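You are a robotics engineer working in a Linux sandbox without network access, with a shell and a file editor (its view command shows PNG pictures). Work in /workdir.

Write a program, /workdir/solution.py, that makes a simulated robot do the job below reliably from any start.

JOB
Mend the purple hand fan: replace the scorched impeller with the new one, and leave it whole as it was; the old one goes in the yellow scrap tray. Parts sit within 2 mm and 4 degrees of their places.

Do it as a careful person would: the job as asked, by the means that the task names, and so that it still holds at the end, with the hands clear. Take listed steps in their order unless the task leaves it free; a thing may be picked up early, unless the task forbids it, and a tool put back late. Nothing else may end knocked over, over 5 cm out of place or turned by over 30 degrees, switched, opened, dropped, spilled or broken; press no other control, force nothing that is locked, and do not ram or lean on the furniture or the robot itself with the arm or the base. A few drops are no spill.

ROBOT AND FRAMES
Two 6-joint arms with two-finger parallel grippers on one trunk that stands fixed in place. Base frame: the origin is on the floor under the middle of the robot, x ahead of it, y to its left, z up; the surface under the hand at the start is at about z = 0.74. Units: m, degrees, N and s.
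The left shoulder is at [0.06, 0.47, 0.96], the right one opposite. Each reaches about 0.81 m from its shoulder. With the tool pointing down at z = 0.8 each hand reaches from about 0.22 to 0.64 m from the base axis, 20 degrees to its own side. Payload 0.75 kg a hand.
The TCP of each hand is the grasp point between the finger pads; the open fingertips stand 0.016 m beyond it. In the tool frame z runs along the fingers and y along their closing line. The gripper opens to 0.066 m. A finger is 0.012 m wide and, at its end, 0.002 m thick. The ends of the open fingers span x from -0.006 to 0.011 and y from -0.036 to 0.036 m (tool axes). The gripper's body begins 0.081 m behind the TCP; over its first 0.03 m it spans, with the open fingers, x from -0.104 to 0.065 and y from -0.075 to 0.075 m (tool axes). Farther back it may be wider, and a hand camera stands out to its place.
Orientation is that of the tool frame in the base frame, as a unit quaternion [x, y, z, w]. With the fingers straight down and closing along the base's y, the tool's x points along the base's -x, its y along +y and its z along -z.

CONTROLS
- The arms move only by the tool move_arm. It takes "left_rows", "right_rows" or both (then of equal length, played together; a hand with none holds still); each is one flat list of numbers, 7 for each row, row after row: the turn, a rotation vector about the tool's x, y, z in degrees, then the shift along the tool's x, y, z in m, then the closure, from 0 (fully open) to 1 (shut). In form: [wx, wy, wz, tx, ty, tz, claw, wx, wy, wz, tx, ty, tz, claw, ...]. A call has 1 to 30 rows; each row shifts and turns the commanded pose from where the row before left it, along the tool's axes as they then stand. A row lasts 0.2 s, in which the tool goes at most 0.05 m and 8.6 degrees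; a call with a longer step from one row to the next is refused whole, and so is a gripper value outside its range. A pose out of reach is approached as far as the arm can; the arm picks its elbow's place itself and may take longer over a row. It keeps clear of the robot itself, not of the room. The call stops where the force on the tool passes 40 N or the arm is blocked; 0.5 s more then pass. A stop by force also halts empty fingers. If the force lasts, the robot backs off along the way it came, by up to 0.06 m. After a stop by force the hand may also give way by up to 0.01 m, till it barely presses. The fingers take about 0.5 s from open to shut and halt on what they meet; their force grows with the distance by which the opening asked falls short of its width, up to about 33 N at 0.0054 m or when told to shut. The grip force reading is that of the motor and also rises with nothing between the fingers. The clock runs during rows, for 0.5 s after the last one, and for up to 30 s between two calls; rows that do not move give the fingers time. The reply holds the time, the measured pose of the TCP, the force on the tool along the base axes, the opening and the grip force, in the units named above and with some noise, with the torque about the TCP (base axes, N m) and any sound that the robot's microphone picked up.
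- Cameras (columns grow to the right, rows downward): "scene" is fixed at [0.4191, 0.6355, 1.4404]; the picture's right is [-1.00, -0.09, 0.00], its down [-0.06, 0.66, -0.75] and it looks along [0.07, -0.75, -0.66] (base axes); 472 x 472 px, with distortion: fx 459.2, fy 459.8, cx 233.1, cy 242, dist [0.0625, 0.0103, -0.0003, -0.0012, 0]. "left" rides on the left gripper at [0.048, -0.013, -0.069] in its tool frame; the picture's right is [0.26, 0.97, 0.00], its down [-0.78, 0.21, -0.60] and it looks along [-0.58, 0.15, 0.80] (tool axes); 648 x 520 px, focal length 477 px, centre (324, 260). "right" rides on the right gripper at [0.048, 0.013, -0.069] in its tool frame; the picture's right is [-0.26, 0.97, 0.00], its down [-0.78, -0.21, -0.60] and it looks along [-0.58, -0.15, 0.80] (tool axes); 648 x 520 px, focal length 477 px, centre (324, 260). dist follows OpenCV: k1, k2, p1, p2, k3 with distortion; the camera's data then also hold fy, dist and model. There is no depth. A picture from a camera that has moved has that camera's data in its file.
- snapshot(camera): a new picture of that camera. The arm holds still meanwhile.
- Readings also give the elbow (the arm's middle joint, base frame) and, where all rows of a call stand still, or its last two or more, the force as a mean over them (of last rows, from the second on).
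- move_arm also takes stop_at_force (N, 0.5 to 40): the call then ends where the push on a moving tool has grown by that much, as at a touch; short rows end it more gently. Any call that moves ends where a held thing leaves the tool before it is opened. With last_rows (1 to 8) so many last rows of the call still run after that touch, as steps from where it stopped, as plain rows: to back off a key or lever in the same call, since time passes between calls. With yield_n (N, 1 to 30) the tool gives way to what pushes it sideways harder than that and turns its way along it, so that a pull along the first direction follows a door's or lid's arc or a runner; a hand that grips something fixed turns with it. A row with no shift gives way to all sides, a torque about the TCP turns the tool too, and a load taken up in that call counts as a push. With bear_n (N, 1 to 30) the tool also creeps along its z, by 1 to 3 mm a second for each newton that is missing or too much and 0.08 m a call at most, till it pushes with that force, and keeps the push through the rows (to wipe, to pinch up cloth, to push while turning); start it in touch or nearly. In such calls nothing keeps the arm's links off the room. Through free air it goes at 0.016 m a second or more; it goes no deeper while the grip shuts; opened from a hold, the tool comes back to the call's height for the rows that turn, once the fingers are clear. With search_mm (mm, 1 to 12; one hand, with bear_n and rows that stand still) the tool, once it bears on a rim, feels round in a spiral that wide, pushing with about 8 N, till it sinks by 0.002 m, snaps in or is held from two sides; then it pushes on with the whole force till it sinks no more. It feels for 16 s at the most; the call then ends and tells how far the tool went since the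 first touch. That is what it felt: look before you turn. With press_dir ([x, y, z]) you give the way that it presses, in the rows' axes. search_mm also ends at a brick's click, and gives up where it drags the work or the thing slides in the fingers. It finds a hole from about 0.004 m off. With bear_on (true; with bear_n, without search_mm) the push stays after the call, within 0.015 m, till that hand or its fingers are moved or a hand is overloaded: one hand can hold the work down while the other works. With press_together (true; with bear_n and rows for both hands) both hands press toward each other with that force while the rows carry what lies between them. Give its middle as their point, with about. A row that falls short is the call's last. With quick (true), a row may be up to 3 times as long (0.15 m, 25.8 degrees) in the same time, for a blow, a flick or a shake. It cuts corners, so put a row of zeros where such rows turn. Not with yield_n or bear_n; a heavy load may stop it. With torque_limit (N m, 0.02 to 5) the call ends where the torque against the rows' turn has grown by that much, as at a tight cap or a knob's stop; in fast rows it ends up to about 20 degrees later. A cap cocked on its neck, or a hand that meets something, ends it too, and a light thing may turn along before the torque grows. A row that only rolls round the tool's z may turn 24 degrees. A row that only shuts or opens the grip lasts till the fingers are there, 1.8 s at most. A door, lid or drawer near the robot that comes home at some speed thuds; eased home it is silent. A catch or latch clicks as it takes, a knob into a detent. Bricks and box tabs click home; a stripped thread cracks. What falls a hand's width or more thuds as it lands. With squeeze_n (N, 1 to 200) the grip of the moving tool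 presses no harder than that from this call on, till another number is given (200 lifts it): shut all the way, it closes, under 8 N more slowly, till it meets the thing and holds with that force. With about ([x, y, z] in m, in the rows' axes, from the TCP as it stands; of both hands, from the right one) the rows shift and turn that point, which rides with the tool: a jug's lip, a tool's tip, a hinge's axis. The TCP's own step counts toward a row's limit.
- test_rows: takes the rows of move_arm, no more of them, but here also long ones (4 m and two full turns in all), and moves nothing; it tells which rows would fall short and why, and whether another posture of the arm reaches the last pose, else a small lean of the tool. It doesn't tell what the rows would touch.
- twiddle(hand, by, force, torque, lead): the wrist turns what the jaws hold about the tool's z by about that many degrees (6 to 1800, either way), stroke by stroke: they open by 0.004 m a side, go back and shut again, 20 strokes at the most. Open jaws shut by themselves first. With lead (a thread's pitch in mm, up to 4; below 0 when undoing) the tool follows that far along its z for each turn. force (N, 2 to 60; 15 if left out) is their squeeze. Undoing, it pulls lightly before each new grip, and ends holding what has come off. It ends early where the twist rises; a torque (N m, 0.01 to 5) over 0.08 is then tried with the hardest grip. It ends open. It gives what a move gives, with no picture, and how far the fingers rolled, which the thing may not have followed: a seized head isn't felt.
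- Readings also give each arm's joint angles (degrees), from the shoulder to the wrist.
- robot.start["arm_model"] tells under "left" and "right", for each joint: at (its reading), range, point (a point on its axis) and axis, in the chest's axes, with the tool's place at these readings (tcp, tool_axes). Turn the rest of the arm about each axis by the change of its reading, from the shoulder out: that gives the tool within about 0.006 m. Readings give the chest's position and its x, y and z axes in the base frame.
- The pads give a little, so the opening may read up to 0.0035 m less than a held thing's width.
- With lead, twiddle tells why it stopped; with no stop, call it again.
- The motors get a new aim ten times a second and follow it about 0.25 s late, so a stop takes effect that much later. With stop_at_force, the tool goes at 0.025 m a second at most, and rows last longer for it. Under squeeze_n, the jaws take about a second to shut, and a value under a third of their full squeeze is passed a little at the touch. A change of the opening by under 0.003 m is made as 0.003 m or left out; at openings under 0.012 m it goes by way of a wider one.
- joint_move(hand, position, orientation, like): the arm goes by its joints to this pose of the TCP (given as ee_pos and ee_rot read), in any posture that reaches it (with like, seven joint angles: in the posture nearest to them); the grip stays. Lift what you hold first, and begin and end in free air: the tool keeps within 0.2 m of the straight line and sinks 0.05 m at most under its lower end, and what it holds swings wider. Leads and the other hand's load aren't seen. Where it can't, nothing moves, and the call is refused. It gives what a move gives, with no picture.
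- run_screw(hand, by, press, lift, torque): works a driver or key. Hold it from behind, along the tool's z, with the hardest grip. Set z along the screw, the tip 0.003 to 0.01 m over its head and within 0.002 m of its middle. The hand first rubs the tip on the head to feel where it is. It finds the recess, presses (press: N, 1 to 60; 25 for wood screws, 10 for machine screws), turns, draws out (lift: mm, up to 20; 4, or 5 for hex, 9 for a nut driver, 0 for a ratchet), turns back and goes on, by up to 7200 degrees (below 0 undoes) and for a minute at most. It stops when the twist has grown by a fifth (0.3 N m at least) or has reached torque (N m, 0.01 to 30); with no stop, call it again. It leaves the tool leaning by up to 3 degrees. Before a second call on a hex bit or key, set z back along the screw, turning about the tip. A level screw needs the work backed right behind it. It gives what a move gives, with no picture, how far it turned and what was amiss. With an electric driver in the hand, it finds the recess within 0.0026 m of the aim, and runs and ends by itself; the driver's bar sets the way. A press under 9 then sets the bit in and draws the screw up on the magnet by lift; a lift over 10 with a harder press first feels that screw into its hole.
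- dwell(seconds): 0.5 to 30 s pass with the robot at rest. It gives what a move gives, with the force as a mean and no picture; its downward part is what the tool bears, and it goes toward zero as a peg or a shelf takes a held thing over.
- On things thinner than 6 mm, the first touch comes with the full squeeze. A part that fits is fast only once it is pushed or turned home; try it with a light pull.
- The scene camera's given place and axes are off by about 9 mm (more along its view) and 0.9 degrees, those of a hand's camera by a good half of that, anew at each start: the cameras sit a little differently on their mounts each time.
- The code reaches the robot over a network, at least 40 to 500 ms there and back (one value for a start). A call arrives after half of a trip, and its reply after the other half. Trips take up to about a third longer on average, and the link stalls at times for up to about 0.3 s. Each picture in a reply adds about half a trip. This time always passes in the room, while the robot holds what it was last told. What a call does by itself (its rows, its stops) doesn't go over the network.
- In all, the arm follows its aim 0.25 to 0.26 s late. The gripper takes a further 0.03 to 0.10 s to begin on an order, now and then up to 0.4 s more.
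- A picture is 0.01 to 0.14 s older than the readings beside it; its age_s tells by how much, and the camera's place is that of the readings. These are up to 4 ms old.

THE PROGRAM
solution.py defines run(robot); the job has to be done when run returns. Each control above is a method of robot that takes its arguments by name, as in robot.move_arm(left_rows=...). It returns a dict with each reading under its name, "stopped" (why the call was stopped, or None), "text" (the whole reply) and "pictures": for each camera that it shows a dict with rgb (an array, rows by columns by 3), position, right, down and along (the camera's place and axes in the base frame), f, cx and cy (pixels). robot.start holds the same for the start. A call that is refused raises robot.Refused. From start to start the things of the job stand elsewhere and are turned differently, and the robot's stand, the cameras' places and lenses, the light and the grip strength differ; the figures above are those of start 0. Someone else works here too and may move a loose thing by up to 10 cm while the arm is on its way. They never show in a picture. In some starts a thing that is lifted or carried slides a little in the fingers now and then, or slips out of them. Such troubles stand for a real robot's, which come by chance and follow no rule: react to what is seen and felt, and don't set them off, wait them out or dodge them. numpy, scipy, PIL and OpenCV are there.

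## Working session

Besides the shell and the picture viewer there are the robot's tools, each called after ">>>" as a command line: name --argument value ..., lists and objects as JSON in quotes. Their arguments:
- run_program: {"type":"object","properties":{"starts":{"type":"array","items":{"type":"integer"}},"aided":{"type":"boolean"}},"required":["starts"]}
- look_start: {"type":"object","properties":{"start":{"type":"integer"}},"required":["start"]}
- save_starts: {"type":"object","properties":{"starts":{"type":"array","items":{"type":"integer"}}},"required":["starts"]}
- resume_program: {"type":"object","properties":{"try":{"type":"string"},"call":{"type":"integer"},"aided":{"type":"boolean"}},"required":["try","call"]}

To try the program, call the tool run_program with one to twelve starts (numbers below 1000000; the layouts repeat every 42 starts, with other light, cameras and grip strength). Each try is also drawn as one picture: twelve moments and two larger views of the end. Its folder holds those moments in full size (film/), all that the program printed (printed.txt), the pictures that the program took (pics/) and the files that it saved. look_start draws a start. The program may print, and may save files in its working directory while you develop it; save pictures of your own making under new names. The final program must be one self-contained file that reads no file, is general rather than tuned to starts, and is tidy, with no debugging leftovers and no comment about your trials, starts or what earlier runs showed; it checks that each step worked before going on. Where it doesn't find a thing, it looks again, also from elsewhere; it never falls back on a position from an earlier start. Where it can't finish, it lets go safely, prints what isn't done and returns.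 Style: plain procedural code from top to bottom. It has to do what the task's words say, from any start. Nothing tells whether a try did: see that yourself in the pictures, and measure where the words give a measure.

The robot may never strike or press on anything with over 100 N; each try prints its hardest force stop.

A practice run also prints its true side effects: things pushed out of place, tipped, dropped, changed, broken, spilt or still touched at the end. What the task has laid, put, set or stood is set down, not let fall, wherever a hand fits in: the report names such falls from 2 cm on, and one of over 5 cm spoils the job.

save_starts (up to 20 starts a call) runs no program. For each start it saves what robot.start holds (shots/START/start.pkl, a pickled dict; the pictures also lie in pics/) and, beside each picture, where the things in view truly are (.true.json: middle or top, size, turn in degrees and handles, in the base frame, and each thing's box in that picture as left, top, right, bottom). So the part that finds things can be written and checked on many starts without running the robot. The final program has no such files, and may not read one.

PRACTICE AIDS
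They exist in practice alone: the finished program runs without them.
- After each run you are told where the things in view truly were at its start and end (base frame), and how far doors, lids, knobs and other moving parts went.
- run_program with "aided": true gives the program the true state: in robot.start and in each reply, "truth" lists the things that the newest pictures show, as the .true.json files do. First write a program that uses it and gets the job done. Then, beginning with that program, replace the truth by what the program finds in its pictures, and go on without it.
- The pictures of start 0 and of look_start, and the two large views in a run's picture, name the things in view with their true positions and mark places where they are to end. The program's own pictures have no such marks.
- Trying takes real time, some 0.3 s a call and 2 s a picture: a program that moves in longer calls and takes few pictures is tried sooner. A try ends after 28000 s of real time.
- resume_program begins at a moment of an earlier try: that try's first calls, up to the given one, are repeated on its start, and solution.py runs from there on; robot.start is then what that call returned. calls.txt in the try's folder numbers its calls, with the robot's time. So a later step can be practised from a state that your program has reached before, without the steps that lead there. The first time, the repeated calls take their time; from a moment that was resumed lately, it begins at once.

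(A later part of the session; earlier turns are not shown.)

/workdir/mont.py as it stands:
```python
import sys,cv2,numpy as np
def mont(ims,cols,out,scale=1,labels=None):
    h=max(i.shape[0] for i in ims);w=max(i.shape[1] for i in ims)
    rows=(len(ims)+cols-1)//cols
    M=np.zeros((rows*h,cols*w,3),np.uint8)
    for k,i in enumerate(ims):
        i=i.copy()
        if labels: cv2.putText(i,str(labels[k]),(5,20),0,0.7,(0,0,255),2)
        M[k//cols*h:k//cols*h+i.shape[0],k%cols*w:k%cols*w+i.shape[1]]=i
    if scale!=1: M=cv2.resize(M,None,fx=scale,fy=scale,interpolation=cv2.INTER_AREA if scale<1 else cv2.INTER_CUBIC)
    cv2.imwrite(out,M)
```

```bash
cd /workdir; ls runs/003_start0 runs/003_start0/pics; cat runs/003_start0/calls.txt | cut -c1-200; grep -E "want|out of reach|dict_keys" runs/003_start0/printed.txt
```

```text
runs/003_start0:
calls.txt
film
film.png
pics
printed.txt
solution.py

runs/003_start0/pics:
000_left.json
000_left.png
000_right.json
000_right.png
000_scene.json
000_scene.png
003_left.json
003_left.png
1 1.4 s move_arm
2 3.6 s move_arm
3 3.7 s snapshot
4 5.0 s move_arm
5 6.2 s move_arm
6 7.7 s move_arm
7 8.7 s move_arm
8 9.5 s move_arm
9 10.5 s move_arm
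10 11.9 s move_arm
11 12.7 s move_arm
12 13.5 s move_arm
want [ 0.34 -0.25  1.  ] got [ 0.3405 -0.2481  0.9984] rot err [ 0.23  0.23 -0.34] None [] 1.4
want [0.5  0.07 0.98] got [0.5004 0.0734 0.9788] rot err [ 0.5   0.51 -0.12] None [] 3.6
dict_keys(['stopped', 'text', 'taken', 'truth', 'pictures'])
want [0.55 0.   0.95] got [0.5249 0.039  0.9653] rot err [0.29 0.04 0.3 ] None [] 5.0
left hand out of reach, approached as far as the arm can: row 2 (row 2: the arm is stretched; short by 0.02 m and 0.0 degrees)
want [0.55 0.12 0.95] got [0.5486 0.1171 0.9378] rot err [0.4  0.76 0.32] None [] 6.2
want [0.42  0.095 0.9  ] got [0.4231 0.0965 0.9024] rot err [ 0.  -0.8 -0.8] None [] 7.7
want [0.455 0.095 0.86 ] got [0.4498 0.0956 0.8686] rot err [-0.57 -0.11  0.57] None [] 8.7
want [0.455 0.095 0.835] got [0.4541 0.0926 0.8373] rot err [-0.23 -0.11 -0.11] None [] 9.5
want [0.455 0.095 0.835] got [0.4549 0.0951 0.8326] rot err [ 0.23  0.46 -0.23] None [] 10.5
want [0.58  0.071 0.85 ] got [0.5177 0.0835 0.84  ] rot err [0.23 0.34 0.  ] None [] 11.9
left hand out of reach, approached as far as the arm can: row 3 (row 3: joint 2 at its end (1 is at the shoulder); short by 0.033 m and 0.0 degrees)
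want [0.58  0.071 0.78 ] got [0.5195 0.0821 0.8401] rot err [-0.23 -0.11  0.  ] None [] 12.7
left hand out of reach, approached as far as the arm can: row 1 (row 1: joint 2 at its end (1 is at the shoulder); short by 0.026 m and 0.0 degrees)
want [0.58  0.071 0.9  ] got [0.5204 0.0828 0.8399] rot err [-0.34 -0.23  0.  ] None [] 13.5
left hand out of reach, approached as far as the arm can: row 1 (row 1: joint 2 at its end (1 is at the shoulder); short by 0.027 m and 0.0 degrees)
```

View /workdir/runs/003_start0/film.png

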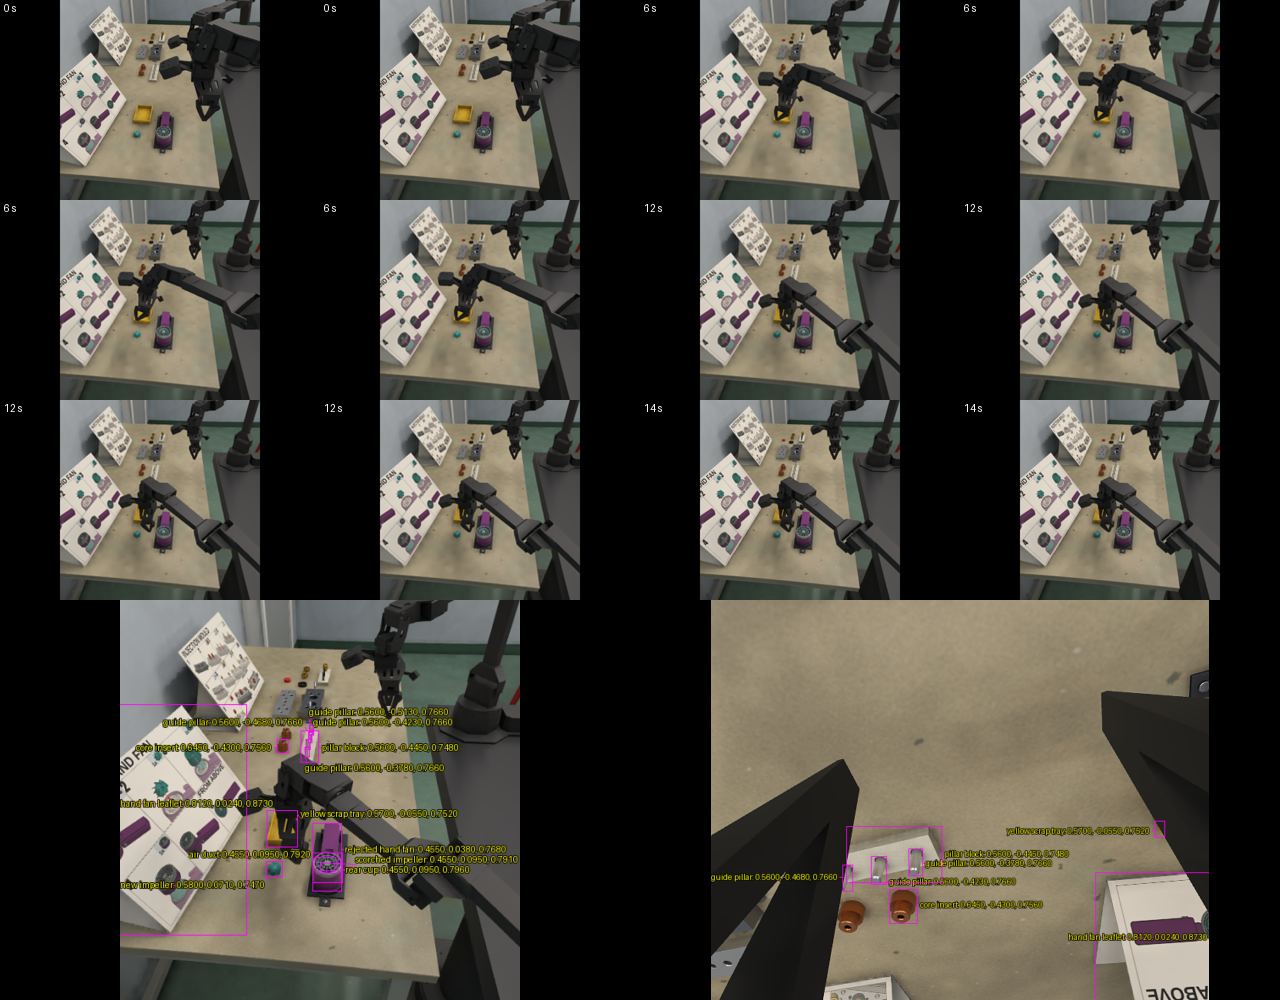

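```bash
cd /workdir; cat > solution.py <<'E'
import numpy as np, pickle
from scipy.spatial.transform import Rotation as Rot

def pose(r, h):
    return np.array(r[h+'_ee_pos']), Rot.from_quat(r[h+'_ee_rot']).as_matrix()

def rows_to(p0,R0,p1,R1,claw,step=0.04,turn=7.5):
    rv=Rot.from_matrix(R0.T@R1).as_rotvec()
    n=int(max(1,np.ceil(np.linalg.norm(p1-p0)/step),np.ceil(np.degrees(np.linalg.norm(rv))/turn)))
    rows=[];R=R0
    for i in range(n):
        rows+= list(np.degrees(rv/n))+list(R.T@(p1-p0)/n)+[claw]
        R=R@Rot.from_rotvec(rv/n).as_matrix()
    return [float(x) for x in rows]

DOWN=np.diag([-1.,1,-1])
def run(robot):
    r=robot.start
    cmd={h:pose(r,h) for h in('left','right')}
    log=[]
    def go(h,p,R,claw=0,snap=True):
        nonlocal r
        p0,R0=cmd[h]
        r=robot.move_arm(**{h+'_rows':rows_to(p0,R0,np.array(p),R,claw)})
        cmd[h]=(np.array(p),R)
        p1,R1=pose(r,h)
        print('want',np.round(p,4),'err',np.round((p1-p)*1000,1),'rot err',np.round(np.degrees(Rot.from_matrix(R1@R.T).as_rotvec()),2),r['stopped'],r[h+'_force'],r['clock'],[l for l in r['text'].split('\n') if 'reach' in l])
        if snap:
            s=robot.snapshot(camera=h); log.append((r,s))
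    Ry=lambda a:Rot.from_euler('y',a,degrees=True).as_matrix()
    Rz=lambda a:Rot.from_euler('z',a,degrees=True).as_matrix()
    go('right',[0.34,-0.25,1.0],DOWN,snap=False)
    go('left',[0.58,0.12,0.93],Ry(-30)@DOWN)
    go('left',[0.42,0.095,0.95],DOWN)
    go('left',[0.42,0.095,0.90],DOWN)
    go('left',[0.455,0.095,0.86],DOWN)
    go('left',[0.455,0.095,0.835],DOWN)
    go('left',[0.455,0.095,0.835],DOWN,claw=1)
    go('left',[0.42,0.095,0.835],DOWN)
    go('left',[0.37,0.095,0.80],Ry(-20)@DOWN)
    go('left',[0.39,0.095,0.79],Ry(-40)@DOWN)
    go('left',[0.39,0.095,0.88],Ry(-10)@DOWN,snap=False)
    go('left',[0.55,0.10,0.85],Rz(-40)@Ry(-25)@DOWN)
    go('left',[0.565,0.085,0.785],Rz(-40)@Ry(-25)@DOWN)
    go('left',[0.55,0.10,0.9],Rz(-40)@Ry(-25)@DOWN,snap=False)
    go('left',[0.3,0.3,1.0],DOWN,snap=False)
    go('right',[0.58,-0.08,0.93],Ry(-30)@DOWN)
    print(log[0][1]['text'],log[0][1]['taken'])
    pickle.dump(log,open('log.pkl','wb'))
E
```

```text
(no output)
```

>>> run_program --starts '[0]' --aided true

```text
start 0: the program ran to its end; ended at 25 s after 28 calls; force stops 0; side effects: none; picture: runs/004_start0/film.png
truly, at the start (base frame, m): air duct middle [0.455, 0.095, 0.792], turned -90.0 degrees; new impeller middle [0.58, 0.071, 0.747], turned -72.0 degrees; rear cup middle [0.455, 0.095, 0.796], turned -90.0 degrees; scorched impeller middle [0.455, 0.095, 0.791], turned -90.0 degrees; yellow scrap tray top [0.57, -0.055, 0.744], turned -90.0 degrees; rejected hand fan middle [0.455, 0.038, 0.768], turned -90.0 degrees; yellow scrap tray middle [0.57, -0.055, 0.752], turned -90.0 degrees; guide pillar middle [0.56, -0.378, 0.766], turned -90.0 degrees
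truly, at the end (base frame, m): air duct middle [0.454, 0.095, 0.792], turned -90.0 degrees; new impeller middle [0.58, 0.071, 0.747], turned -72.0 degrees; rear cup middle [0.454, 0.095, 0.796], turned -90.0 degrees; scorched impeller middle [0.454, 0.095, 0.791], turned -90.0 degrees; yellow scrap tray top [0.57, -0.055, 0.744], turned -90.0 degrees; yellow scrap tray middle [0.57, -0.055, 0.752], turned -90.0 degrees; rejected hand fan middle [0.454, 0.038, 0.768], turned -90.0 degrees; hand fan leaflet middle [0.812, 0.024, 0.873], turned -99.0 degrees; guide pillar middle [0.56, -0.378, 0.766], turned -90.0 degrees; core insert middle [0.645, -0.43, 0.756], turned -90.0 degrees; pillar block middle [0.56, -0.445, 0.748], turned -90.0 degrees
want [ 0.34 -0.25  1.  ] err [ 0.2  1.4 -1.4] rot err [ 0.23  0.23 -0.46] None [4.5, 3.3, 1.9] 1.4 []
want [0.58 0.12 0.93] err [ 0.2  4.  -1.5] rot err [0.55 1.15 0.15] None [-6.3, 5.0, -1.1] 3.6 []
want [0.42  0.095 0.95 ] err [ 4.3  0.  -9.8] rot err [ 1.03  0.34 -0.11] None [7.2, -6.5, 0.6] 5.4 []
want [0.42  0.095 0.9  ] err [3.6 0.  5.1] rot err [ 0.   -0.46  0.  ] None [0.8, -0.2, 1.3] 6.6 []
want [0.455 0.095 0.86 ] err [-0.9 -0.2  0.2] rot err [0.34 0.23 0.34] None [-7.2, 6.0, 0.5] 7.7 []
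want [0.455 0.095 0.835] err [ 2.1 -3.2  4.2] rot err [-0.23 -0.34  0.23] None [0.0, -1.0, 2.1] 8.7 []
want [0.455 0.095 0.835] err [ 1.8 -2.7  2.7] rot err [-0.11 -0.34  0.23] None [-0.4, 0.5, 1.2] 10.1 []
want [0.42  0.095 0.835] err [  0.7   0.8 -10.1] rot err [ 0.92  0.8  -0.46] None [6.7, -5.8, -1.9] 11.6 []
want [0.37  0.095 0.8  ] err [ 1.5  1.5 -7. ] rot err [0.9  0.77 0.16] None [3.2, -5.5, -3.6] 12.9 []
want [0.39  0.095 0.79 ] err [ 4.8 -1.1  4.8] rot err [-0.48 -0.13  0.31] None [0.7, -0.6, 1.6] 14.3 []
want [0.39  0.095 0.88 ] err [ -1.3   2.5 -12.1] rot err [1.13 0.36 0.21] None [-0.3, -1.0, -2.8] 15.9 []
want [0.55 0.1  0.85] err [-1.6  2.7 -1. ] rot err [0.31 0.72 0.37] None [-6.8, 4.9, 0.2] 17.7 []
want [0.565 0.085 0.785] err [-0.4  3.9 -1.1] rot err [0.26 0.85 0.24] None [-6.2, 6.0, 1.0] 18.9 []
want [0.55 0.1  0.9 ] err [ -0.7  -0.8 -14.3] rot err [ 0.54  1.08 -0.12] None [7.0, -4.7, -1.4] 20.3 []
want [0.3 0.3 1. ] err [ 1.2 -2.5 -0.1] rot err [-0.23 -0.34 -0.8 ] None [4.6, -2.3, 0.2] 22.8 []
want [ 0.58 -0.08  0.93] err [-1.3 -2.7 -1.2] rot err [ 0.37  0.93 -0.49] None [-8.5, -8.6, -0.8] 25.0 []
taken
```

View /workdir/runs/003_start0/pics/003_left.png

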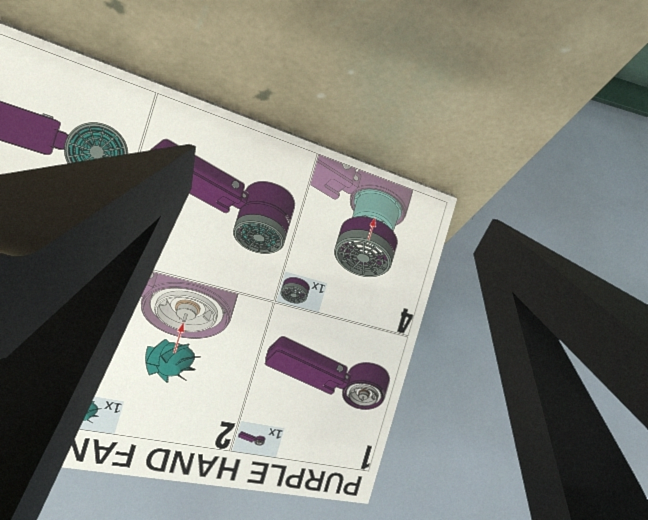

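```bash
cd /workdir; ls runs/004_start0/pics | grep png; python3 -c "
from mont import *
import glob
f=sorted(glob.glob('runs/004_start0/pics/*.png'))[3:]
ims=[cv2.rotate(cv2.imread(x),cv2.ROTATE_180) for x in f]
mont(ims[:6],3,'v/a.png',labels=[x[-13:] for x in f[:6]])
mont(ims[6:],3,'v/b.png',labels=[x[-13:] for x in f[6:]])
"
```

```text
000_left.png
000_right.png
000_scene.png
003_left.png
006_left.png
008_left.png
010_left.png
012_left.png
014_left.png
017_left.png
019_left.png
021_left.png
025_left.png
027_left.png
032_right.png
```

View /workdir/v/a.png

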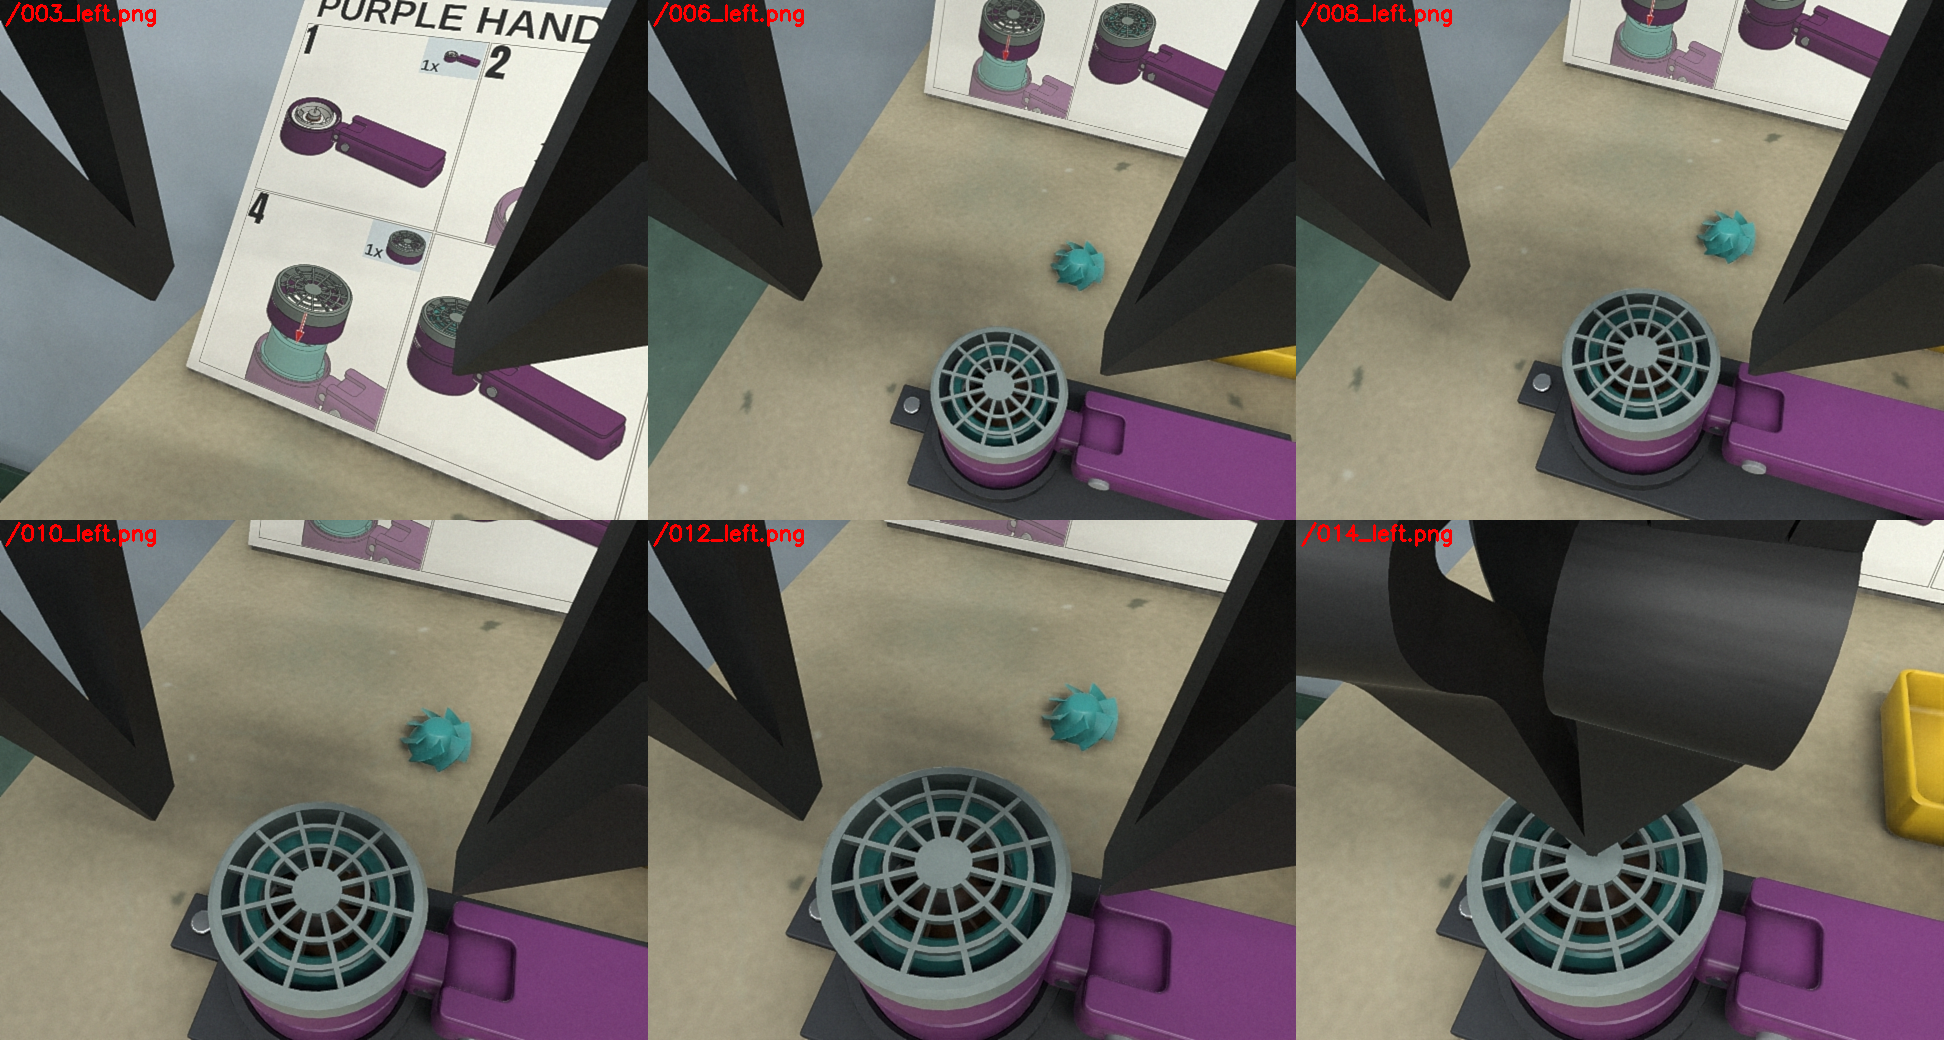

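View /workdir/v/b.png

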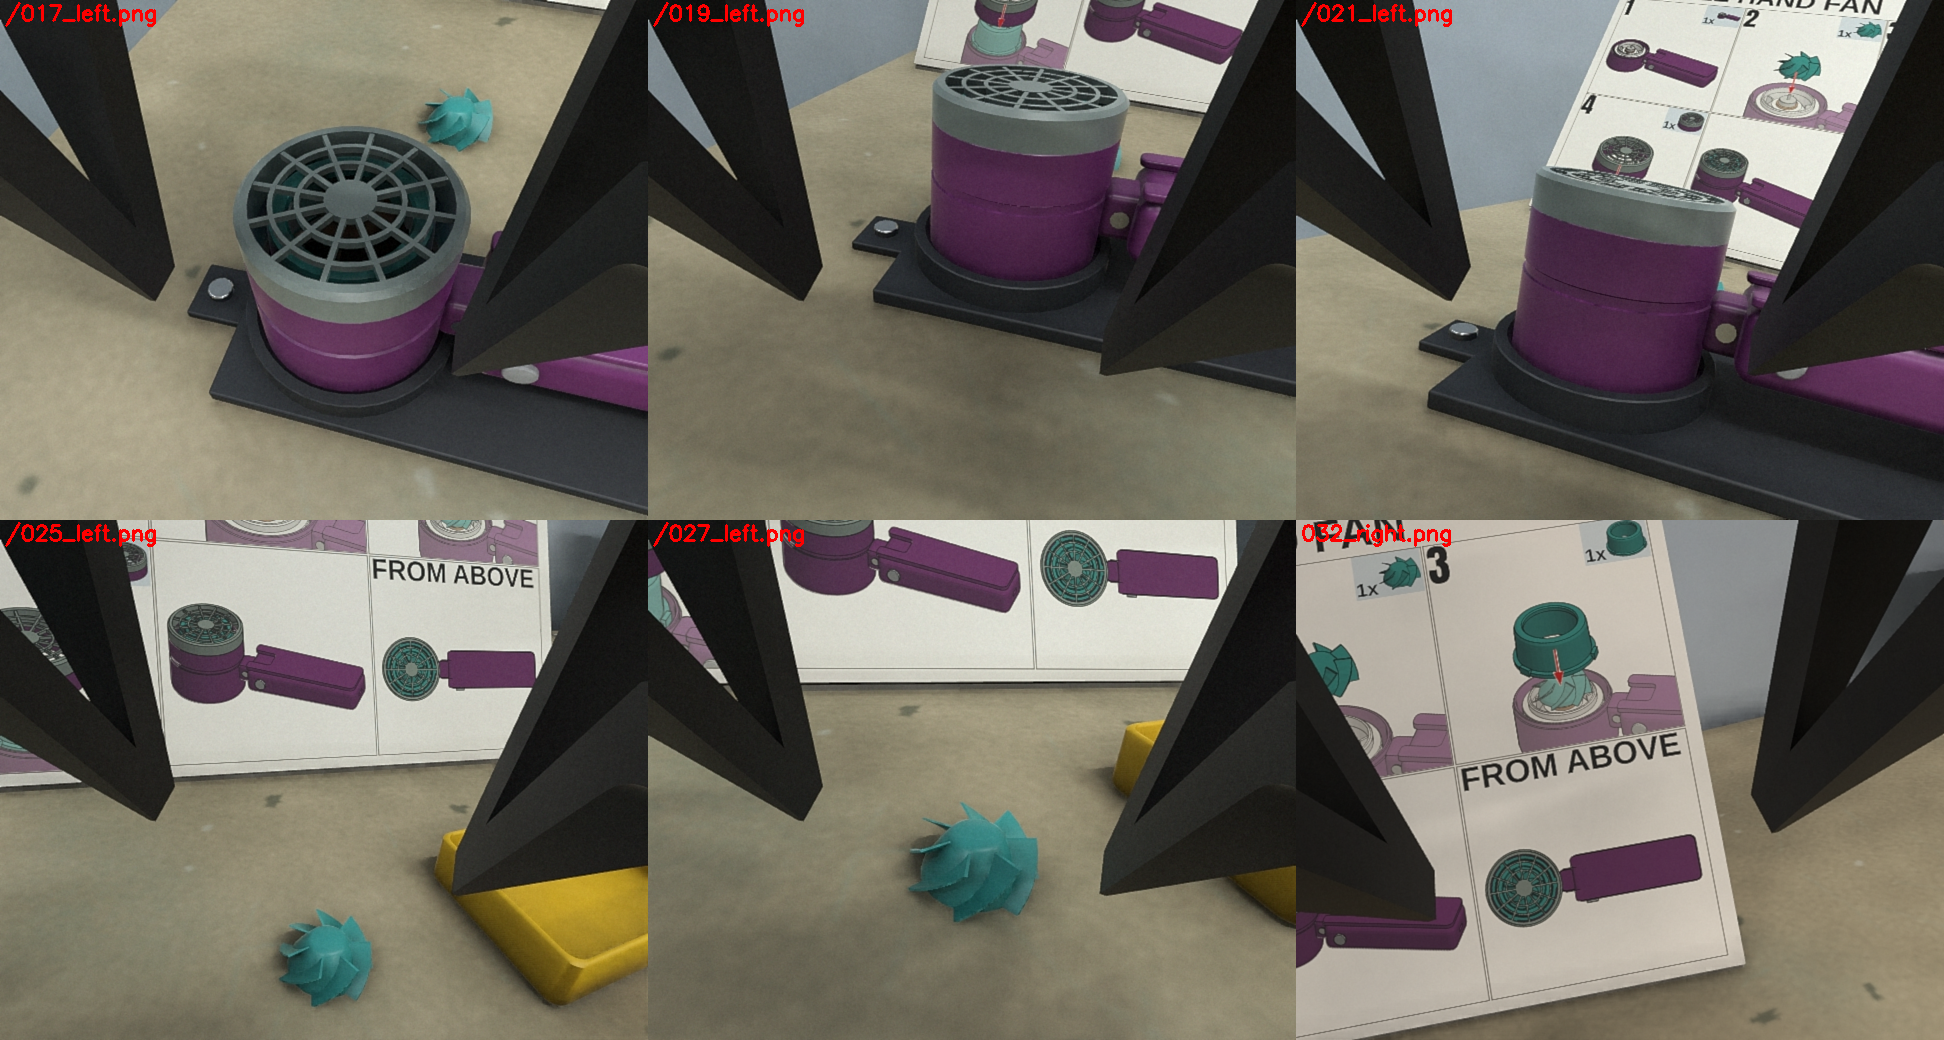

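```bash
cd /workdir; python3 -c "
from mont import *
def c(f,x,y,w,s=4):
    i=cv2.rotate(cv2.imread('runs/004_start0/pics/'+f),cv2.ROTATE_180)[y:y+w,x:x+w]
    return cv2.resize(i,(600,600),interpolation=cv2.INTER_CUBIC)
mont([c('032_right.png',190,70,170),c('025_left.png',150,70,140),c('003_left.png',230,250,170),c('003_left.png',265,80,100),c('021_left.png',440,35,110),c('027_left.png',240,260,170)],3,'v/a.png')
"
```

```text
(no output)
```

View /workdir/v/a.png

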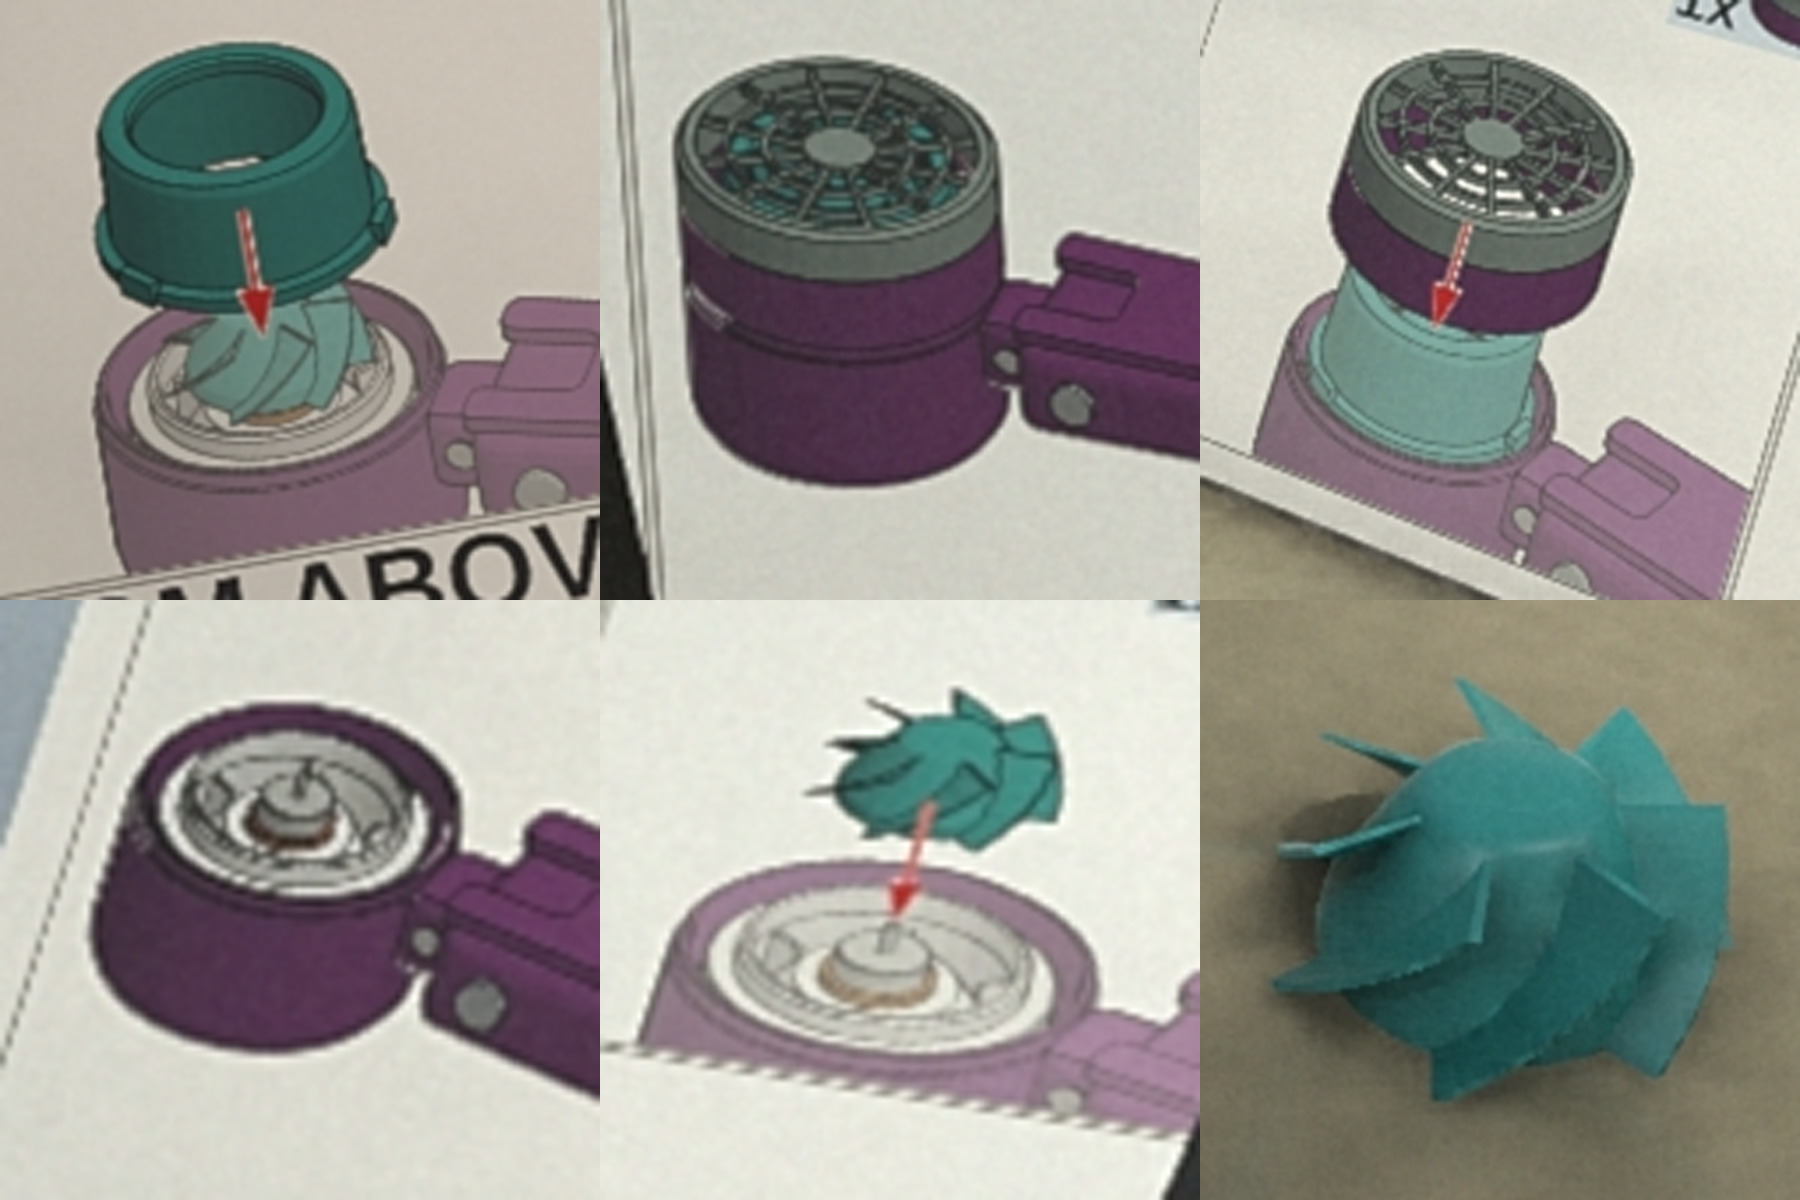

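```bash
cd /workdir; cat > t1.py <<'E'
import pickle,numpy as np,cv2
from scipy.spatial.transform import Rotation as Rot
from mont import *
np.set_printoptions(precision=4,suppress=True,linewidth=170)
ims=[]
for s in range(12):
    st=pickle.load(open(f'shots/{s}/start.pkl','rb'))
    for h in('left','right'):
        p=np.array(st[h+'_ee_pos']);R=Rot.from_quat(st[h+'_ee_rot']).as_matrix()
        c=st['pictures'][h] if 'pictures' in st else st[h]
        Rc=np.c_[c['right'],c['down'],c['along']]
        print(s,h,R.T@(c['position']-p),(R.T@Rc).T.ravel(),c['f'],c['cx'],c['cy'],c['rgb'].shape,c.get('dist'),st['arm_model'][h]['point'][1],st[h+'_width'])
        im=c['rgb'][...,::-1].copy()
        im=(255*(im/255.)**0.5).astype(np.uint8)
        for y in(-.033,.033):
            for x in(-.006,0,.006,.011):
                for z in (0,0.016):
                    q=Rc.T@(p+R@[x,y,z]-c['position'])
                    cv2.circle(im,(int(q[0]/q[2]*c['f']+c['cx']),int(q[1]/q[2]*c['f']+c['cy'])),2,(0,0,255) if z else (0,255,0),-1)
        if s<3: ims.append(im)
mont(ims[::2]+ims[1::2],3,'v/a.png')
E
python3 t1.py
```

```text
0 left [ 0.0481 -0.013  -0.0702] [ 0.2566  0.9665 -0.0004 -0.7762  0.2058 -0.5959 -0.5759  0.1532  0.8031] 476.6 324.0 260.0 (520, 648, 3) None [0.06, 0.47, 0.0] 0.066
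0 right [ 0.048   0.0133 -0.0686] [-0.2578  0.9663 -0.0003 -0.7763 -0.2072 -0.5953 -0.5751 -0.1533  0.8035] 476.6 324.0 260.0 (520, 648, 3) None [0.06, -0.47, 0.0] 0.066
1 left [ 0.048  -0.0124 -0.0702] [ 0.256   0.9667  0.0009 -0.7759  0.2059 -0.5964 -0.5767  0.152   0.8027] 476.6 324.0 260.0 (520, 648, 3) None [0.06, 0.47, 0.0] 0.066
1 right [ 0.0477  0.013  -0.0682] [-0.256   0.9666  0.0006 -0.7763 -0.2053 -0.5959 -0.5759 -0.153   0.8031] 476.6 324.0 260.0 (520, 648, 3) None [0.06, -0.47, 0.0] 0.066
2 left [ 0.0476 -0.0127 -0.0704] [ 0.2555  0.9668 -0.0001 -0.7744  0.2046 -0.5988 -0.5788  0.153   0.801 ] 476.6 324.0 260.0 (520, 648, 3) None [0.06, 0.47, 0.0] 0.066
2 right [ 0.0481  0.0124 -0.0685] [-0.2563  0.9666 -0.0017 -0.7746 -0.2064 -0.598  -0.5783 -0.1519  0.8016] 476.6 324.0 260.0 (520, 648, 3) None [0.06, -0.47, 0.0] 0.066
3 left [ 0.0473 -0.0127 -0.0701] [ 0.2571  0.9664 -0.0004 -0.7752  0.206  -0.5972 -0.577   0.1539  0.8021] 476.6 324.0 260.0 (520, 648, 3) None [0.06, 0.47, 0.0] 0.066
3 right [ 0.048   0.0124 -0.0687] [-0.2558  0.9667 -0.0007 -0.7765 -0.2059 -0.5956 -0.5759 -0.1518  0.8033] 476.6 324.0 260.0 (520, 648, 3) None [0.06, -0.47, 0.0] 0.066
4 left [ 0.0484 -0.0128 -0.0702] [ 0.2555  0.9668  0.0009 -0.776   0.2057 -0.5964 -0.5767  0.1517  0.8028] 476.6 324.0 260.0 (520, 648, 3) None [0.06, 0.47, 0.0] 0.0659
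4 right [ 0.0478  0.0128 -0.0689] [-0.2575  0.9663  0.0004 -0.776  -0.2066 -0.5959 -0.5758 -0.1537  0.803 ] 476.6 324.0 260.0 (520, 648, 3) None [0.06, -0.47, 0.0] 0.0659
5 left [ 0.0476 -0.0129 -0.0706] [ 0.2551  0.9669 -0.0001 -0.7755  0.2045 -0.5972 -0.5774  0.1525  0.802 ] 476.6 324.0 260.0 (520, 648, 3) None [0.06, 0.47, 0.0] 0.0659
5 right [ 0.0465  0.0121 -0.0666] [-0.2575  0.9663 -0.0018 -0.775  -0.2078 -0.5969 -0.577  -0.1523  0.8023] 476.6 324.0 260.0 (520, 648, 3) None [0.06, -0.47, 0.0] 0.0659
6 left [ 0.0476 -0.012  -0.0705] [ 0.256   0.9667 -0.0016 -0.7774  0.2049 -0.5947 -0.5747  0.1534  0.8039] 476.6 324.0 260.0 (520, 648, 3) None [0.06, 0.47, 0.0] 0.066
6 right [ 0.0475  0.0124 -0.0685] [-0.2557  0.9668 -0.0011 -0.7759 -0.206  -0.5964 -0.5767 -0.1517  0.8027] 476.6 324.0 260.0 (520, 648, 3) None [0.06, -0.47, 0.0] 0.066
7 left [ 0.0482 -0.0124 -0.07  ] [ 0.2569  0.9664  0.     -0.7753  0.2061 -0.5971 -0.577   0.1534  0.8023] 476.6 324.0 260.0 (520, 648, 3) None [0.06, 0.47, 0.0] 0.066
7 right [ 0.0477  0.0129 -0.0688] [-0.2559  0.9667 -0.0005 -0.776  -0.2059 -0.5962 -0.5764 -0.1521  0.8029] 476.6 324.0 260.0 (520, 648, 3) None [0.06, -0.47, 0.0] 0.066
8 left [ 0.0475 -0.0128 -0.07  ] [ 0.2553  0.9668 -0.0009 -0.7753  0.2041 -0.5976 -0.5776  0.1532  0.8018] 476.6 324.0 260.0 (520, 648, 3) None [0.06, 0.47, 0.0] 0.066
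8 right [ 0.0478  0.0123 -0.0689] [-0.2564  0.9666 -0.0029 -0.7753 -0.2076 -0.5965 -0.5772 -0.1507  0.8026] 476.6 324.0 260.0 (520, 648, 3) None [0.06, -0.47, 0.0] 0.066
9 left [ 0.0479 -0.0123 -0.0706] [ 0.2576  0.9662  0.0011 -0.7745  0.2072 -0.5977 -0.5777  0.1532  0.8017] 476.6 324.0 260.0 (520, 648, 3) None [0.06, 0.47, 0.0] 0.0659
9 right [ 0.0472  0.0127 -0.0688] [-0.2562  0.9666 -0.0003 -0.7752 -0.2057 -0.5972 -0.5774 -0.1529  0.802 ] 476.6 324.0 260.0 (520, 648, 3) None [0.06, -0.47, 0.0] 0.0659
10 left [ 0.0475 -0.0127 -0.0703] [ 0.2544  0.9671  0.0004 -0.7759  0.2043 -0.597  -0.5775  0.1517  0.8022] 476.6 324.0 260.0 (520, 648, 3) None [0.06, 0.47, 0.0] 0.0659
10 right [ 0.0477  0.0123 -0.0686] [-0.256   0.9667 -0.0007 -0.7749 -0.2055 -0.5977 -0.5779 -0.1524  0.8017] 476.6 324.0 260.0 (520, 648, 3) None [0.06, -0.47, 0.0] 0.0659
11 left [ 0.0482 -0.0132 -0.0706] [ 0.2564  0.9666 -0.0005 -0.7746  0.205  -0.5984 -0.5782  0.1537  0.8013] 476.6 324.0 260.0 (520, 648, 3) None [0.06, 0.47, 0.0] 0.0659
11 right [ 0.0481  0.0135 -0.0686] [-0.2587  0.966  -0.0013 -0.7751 -0.2084 -0.5965 -0.5764 -0.1532  0.8026] 476.6 324.0 260.0 (520, 648, 3) None [0.06, -0.47, 0.0] 0.0659
```

View /workdir/v/a.png

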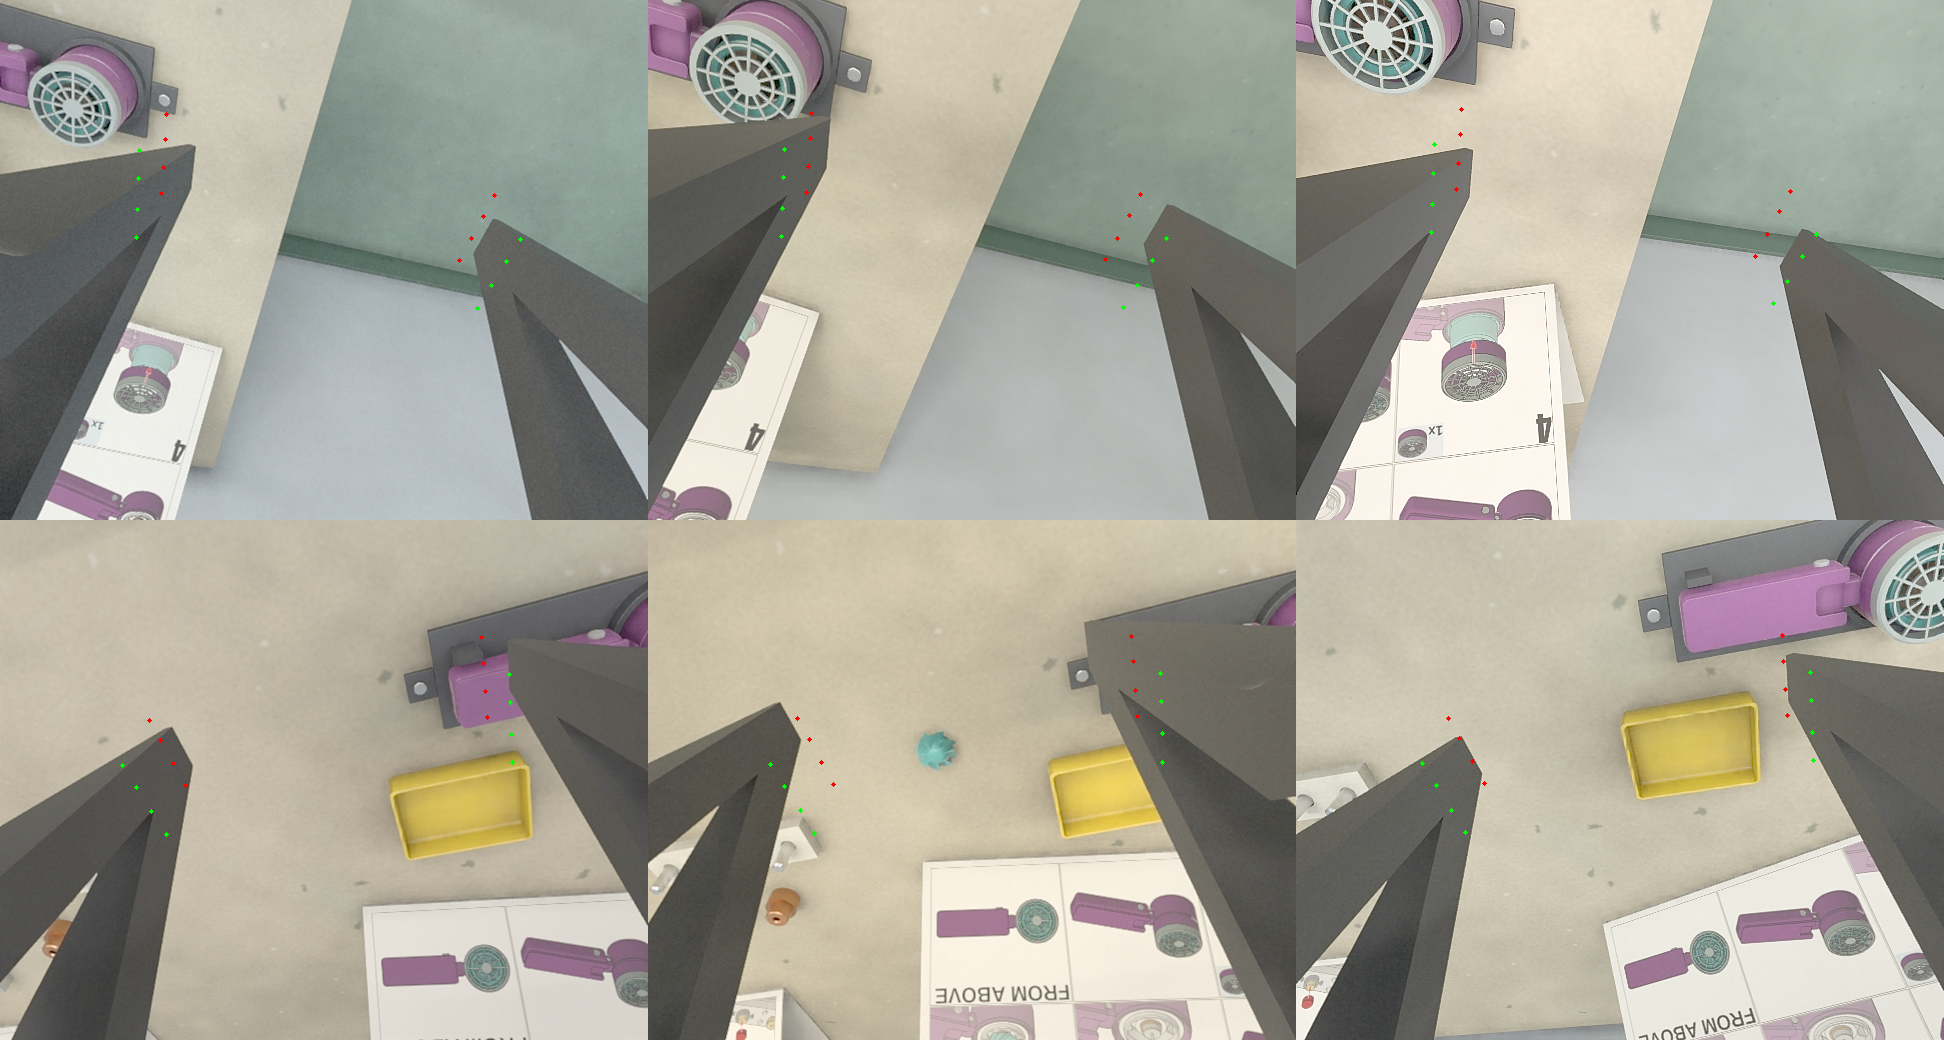

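```bash
cd /workdir; cat > solution.py <<'E'
import numpy as np, pickle
from scipy.spatial.transform import Rotation as Rot

def pose(r, h):
    return np.array(r[h+'_ee_pos']), Rot.from_quat(r[h+'_ee_rot']).as_matrix()

def rows_to(p0,R0,p1,R1,claw,step=0.04,turn=7.5):
    rv=Rot.from_matrix(R0.T@R1).as_rotvec()
    n=int(max(1,np.ceil(np.linalg.norm(p1-p0)/step),np.ceil(np.degrees(np.linalg.norm(rv))/turn)))
    rows=[];R=R0
    for i in range(n):
        rows+= list(np.degrees(rv/n))+list(R.T@(p1-p0)/n)+[claw]
        R=R@Rot.from_rotvec(rv/n).as_matrix()
    return [float(x) for x in rows]

DOWN=np.diag([-1.,1,-1])
def run(robot):
    r=robot.start
    cmd={h:pose(r,h) for h in('left','right')}
    log=[]
    def go(h,p,R,claw=0,snap=False,tag=''):
        nonlocal r
        p0,R0=cmd[h]
        r=robot.move_arm(**{h+'_rows':rows_to(p0,R0,np.array(p),R,claw)})
        cmd[h]=(np.array(p),R)
        s=robot.snapshot(camera=h) if snap else None
        log.append(dict(h=h,cmd=cmd[h],r=r,s=s,tag=tag,claw=claw))
    Ry=lambda a:Rot.from_euler('y',a,degrees=True).as_matrix()
    Rz=lambda a:Rot.from_euler('z',a,degrees=True).as_matrix()
    go('right',[0.30,-0.28,0.86],DOWN)
    for c in (0,0.25,0.5,0.75,1): go('right',[0.30,-0.28,0.86],DOWN,c,True,'fing')
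    go('right',[0.30,-0.28,0.96],DOWN)
    go('left',[0.28,0.0,0.95],DOWN)
    go('left',[0.28,0.0,0.84],DOWN)
    for c in (0,0.25,0.5,0.75,1): go('left',[0.28,0.0,0.84],DOWN,c,True,'fing')
    go('left',[0.28,0.0,0.95],DOWN)
    c=np.array([0.42,0.12,0.89])
    go('left',c,DOWN)
    for ax in range(3):
        for d in list(range(0,16,2))+list(range(16,-16,-2))+list(range(-16,1,2)):
            go('left',c+np.eye(3)[ax]*d/1000,DOWN,tag=f'ax{ax}')
    for i in range(6): go('left',c,DOWN,tag='still')
    rng=np.random.default_rng(0)
    for i in range(60):
        go('left',c+rng.normal(size=3)*0.008,Rot.from_rotvec(rng.normal(size=3)*0.03).as_matrix()@DOWN,tag='rand')
    pickle.dump((robot.start,log),open('log.pkl','wb'))
E
```

```text
(no output)
```

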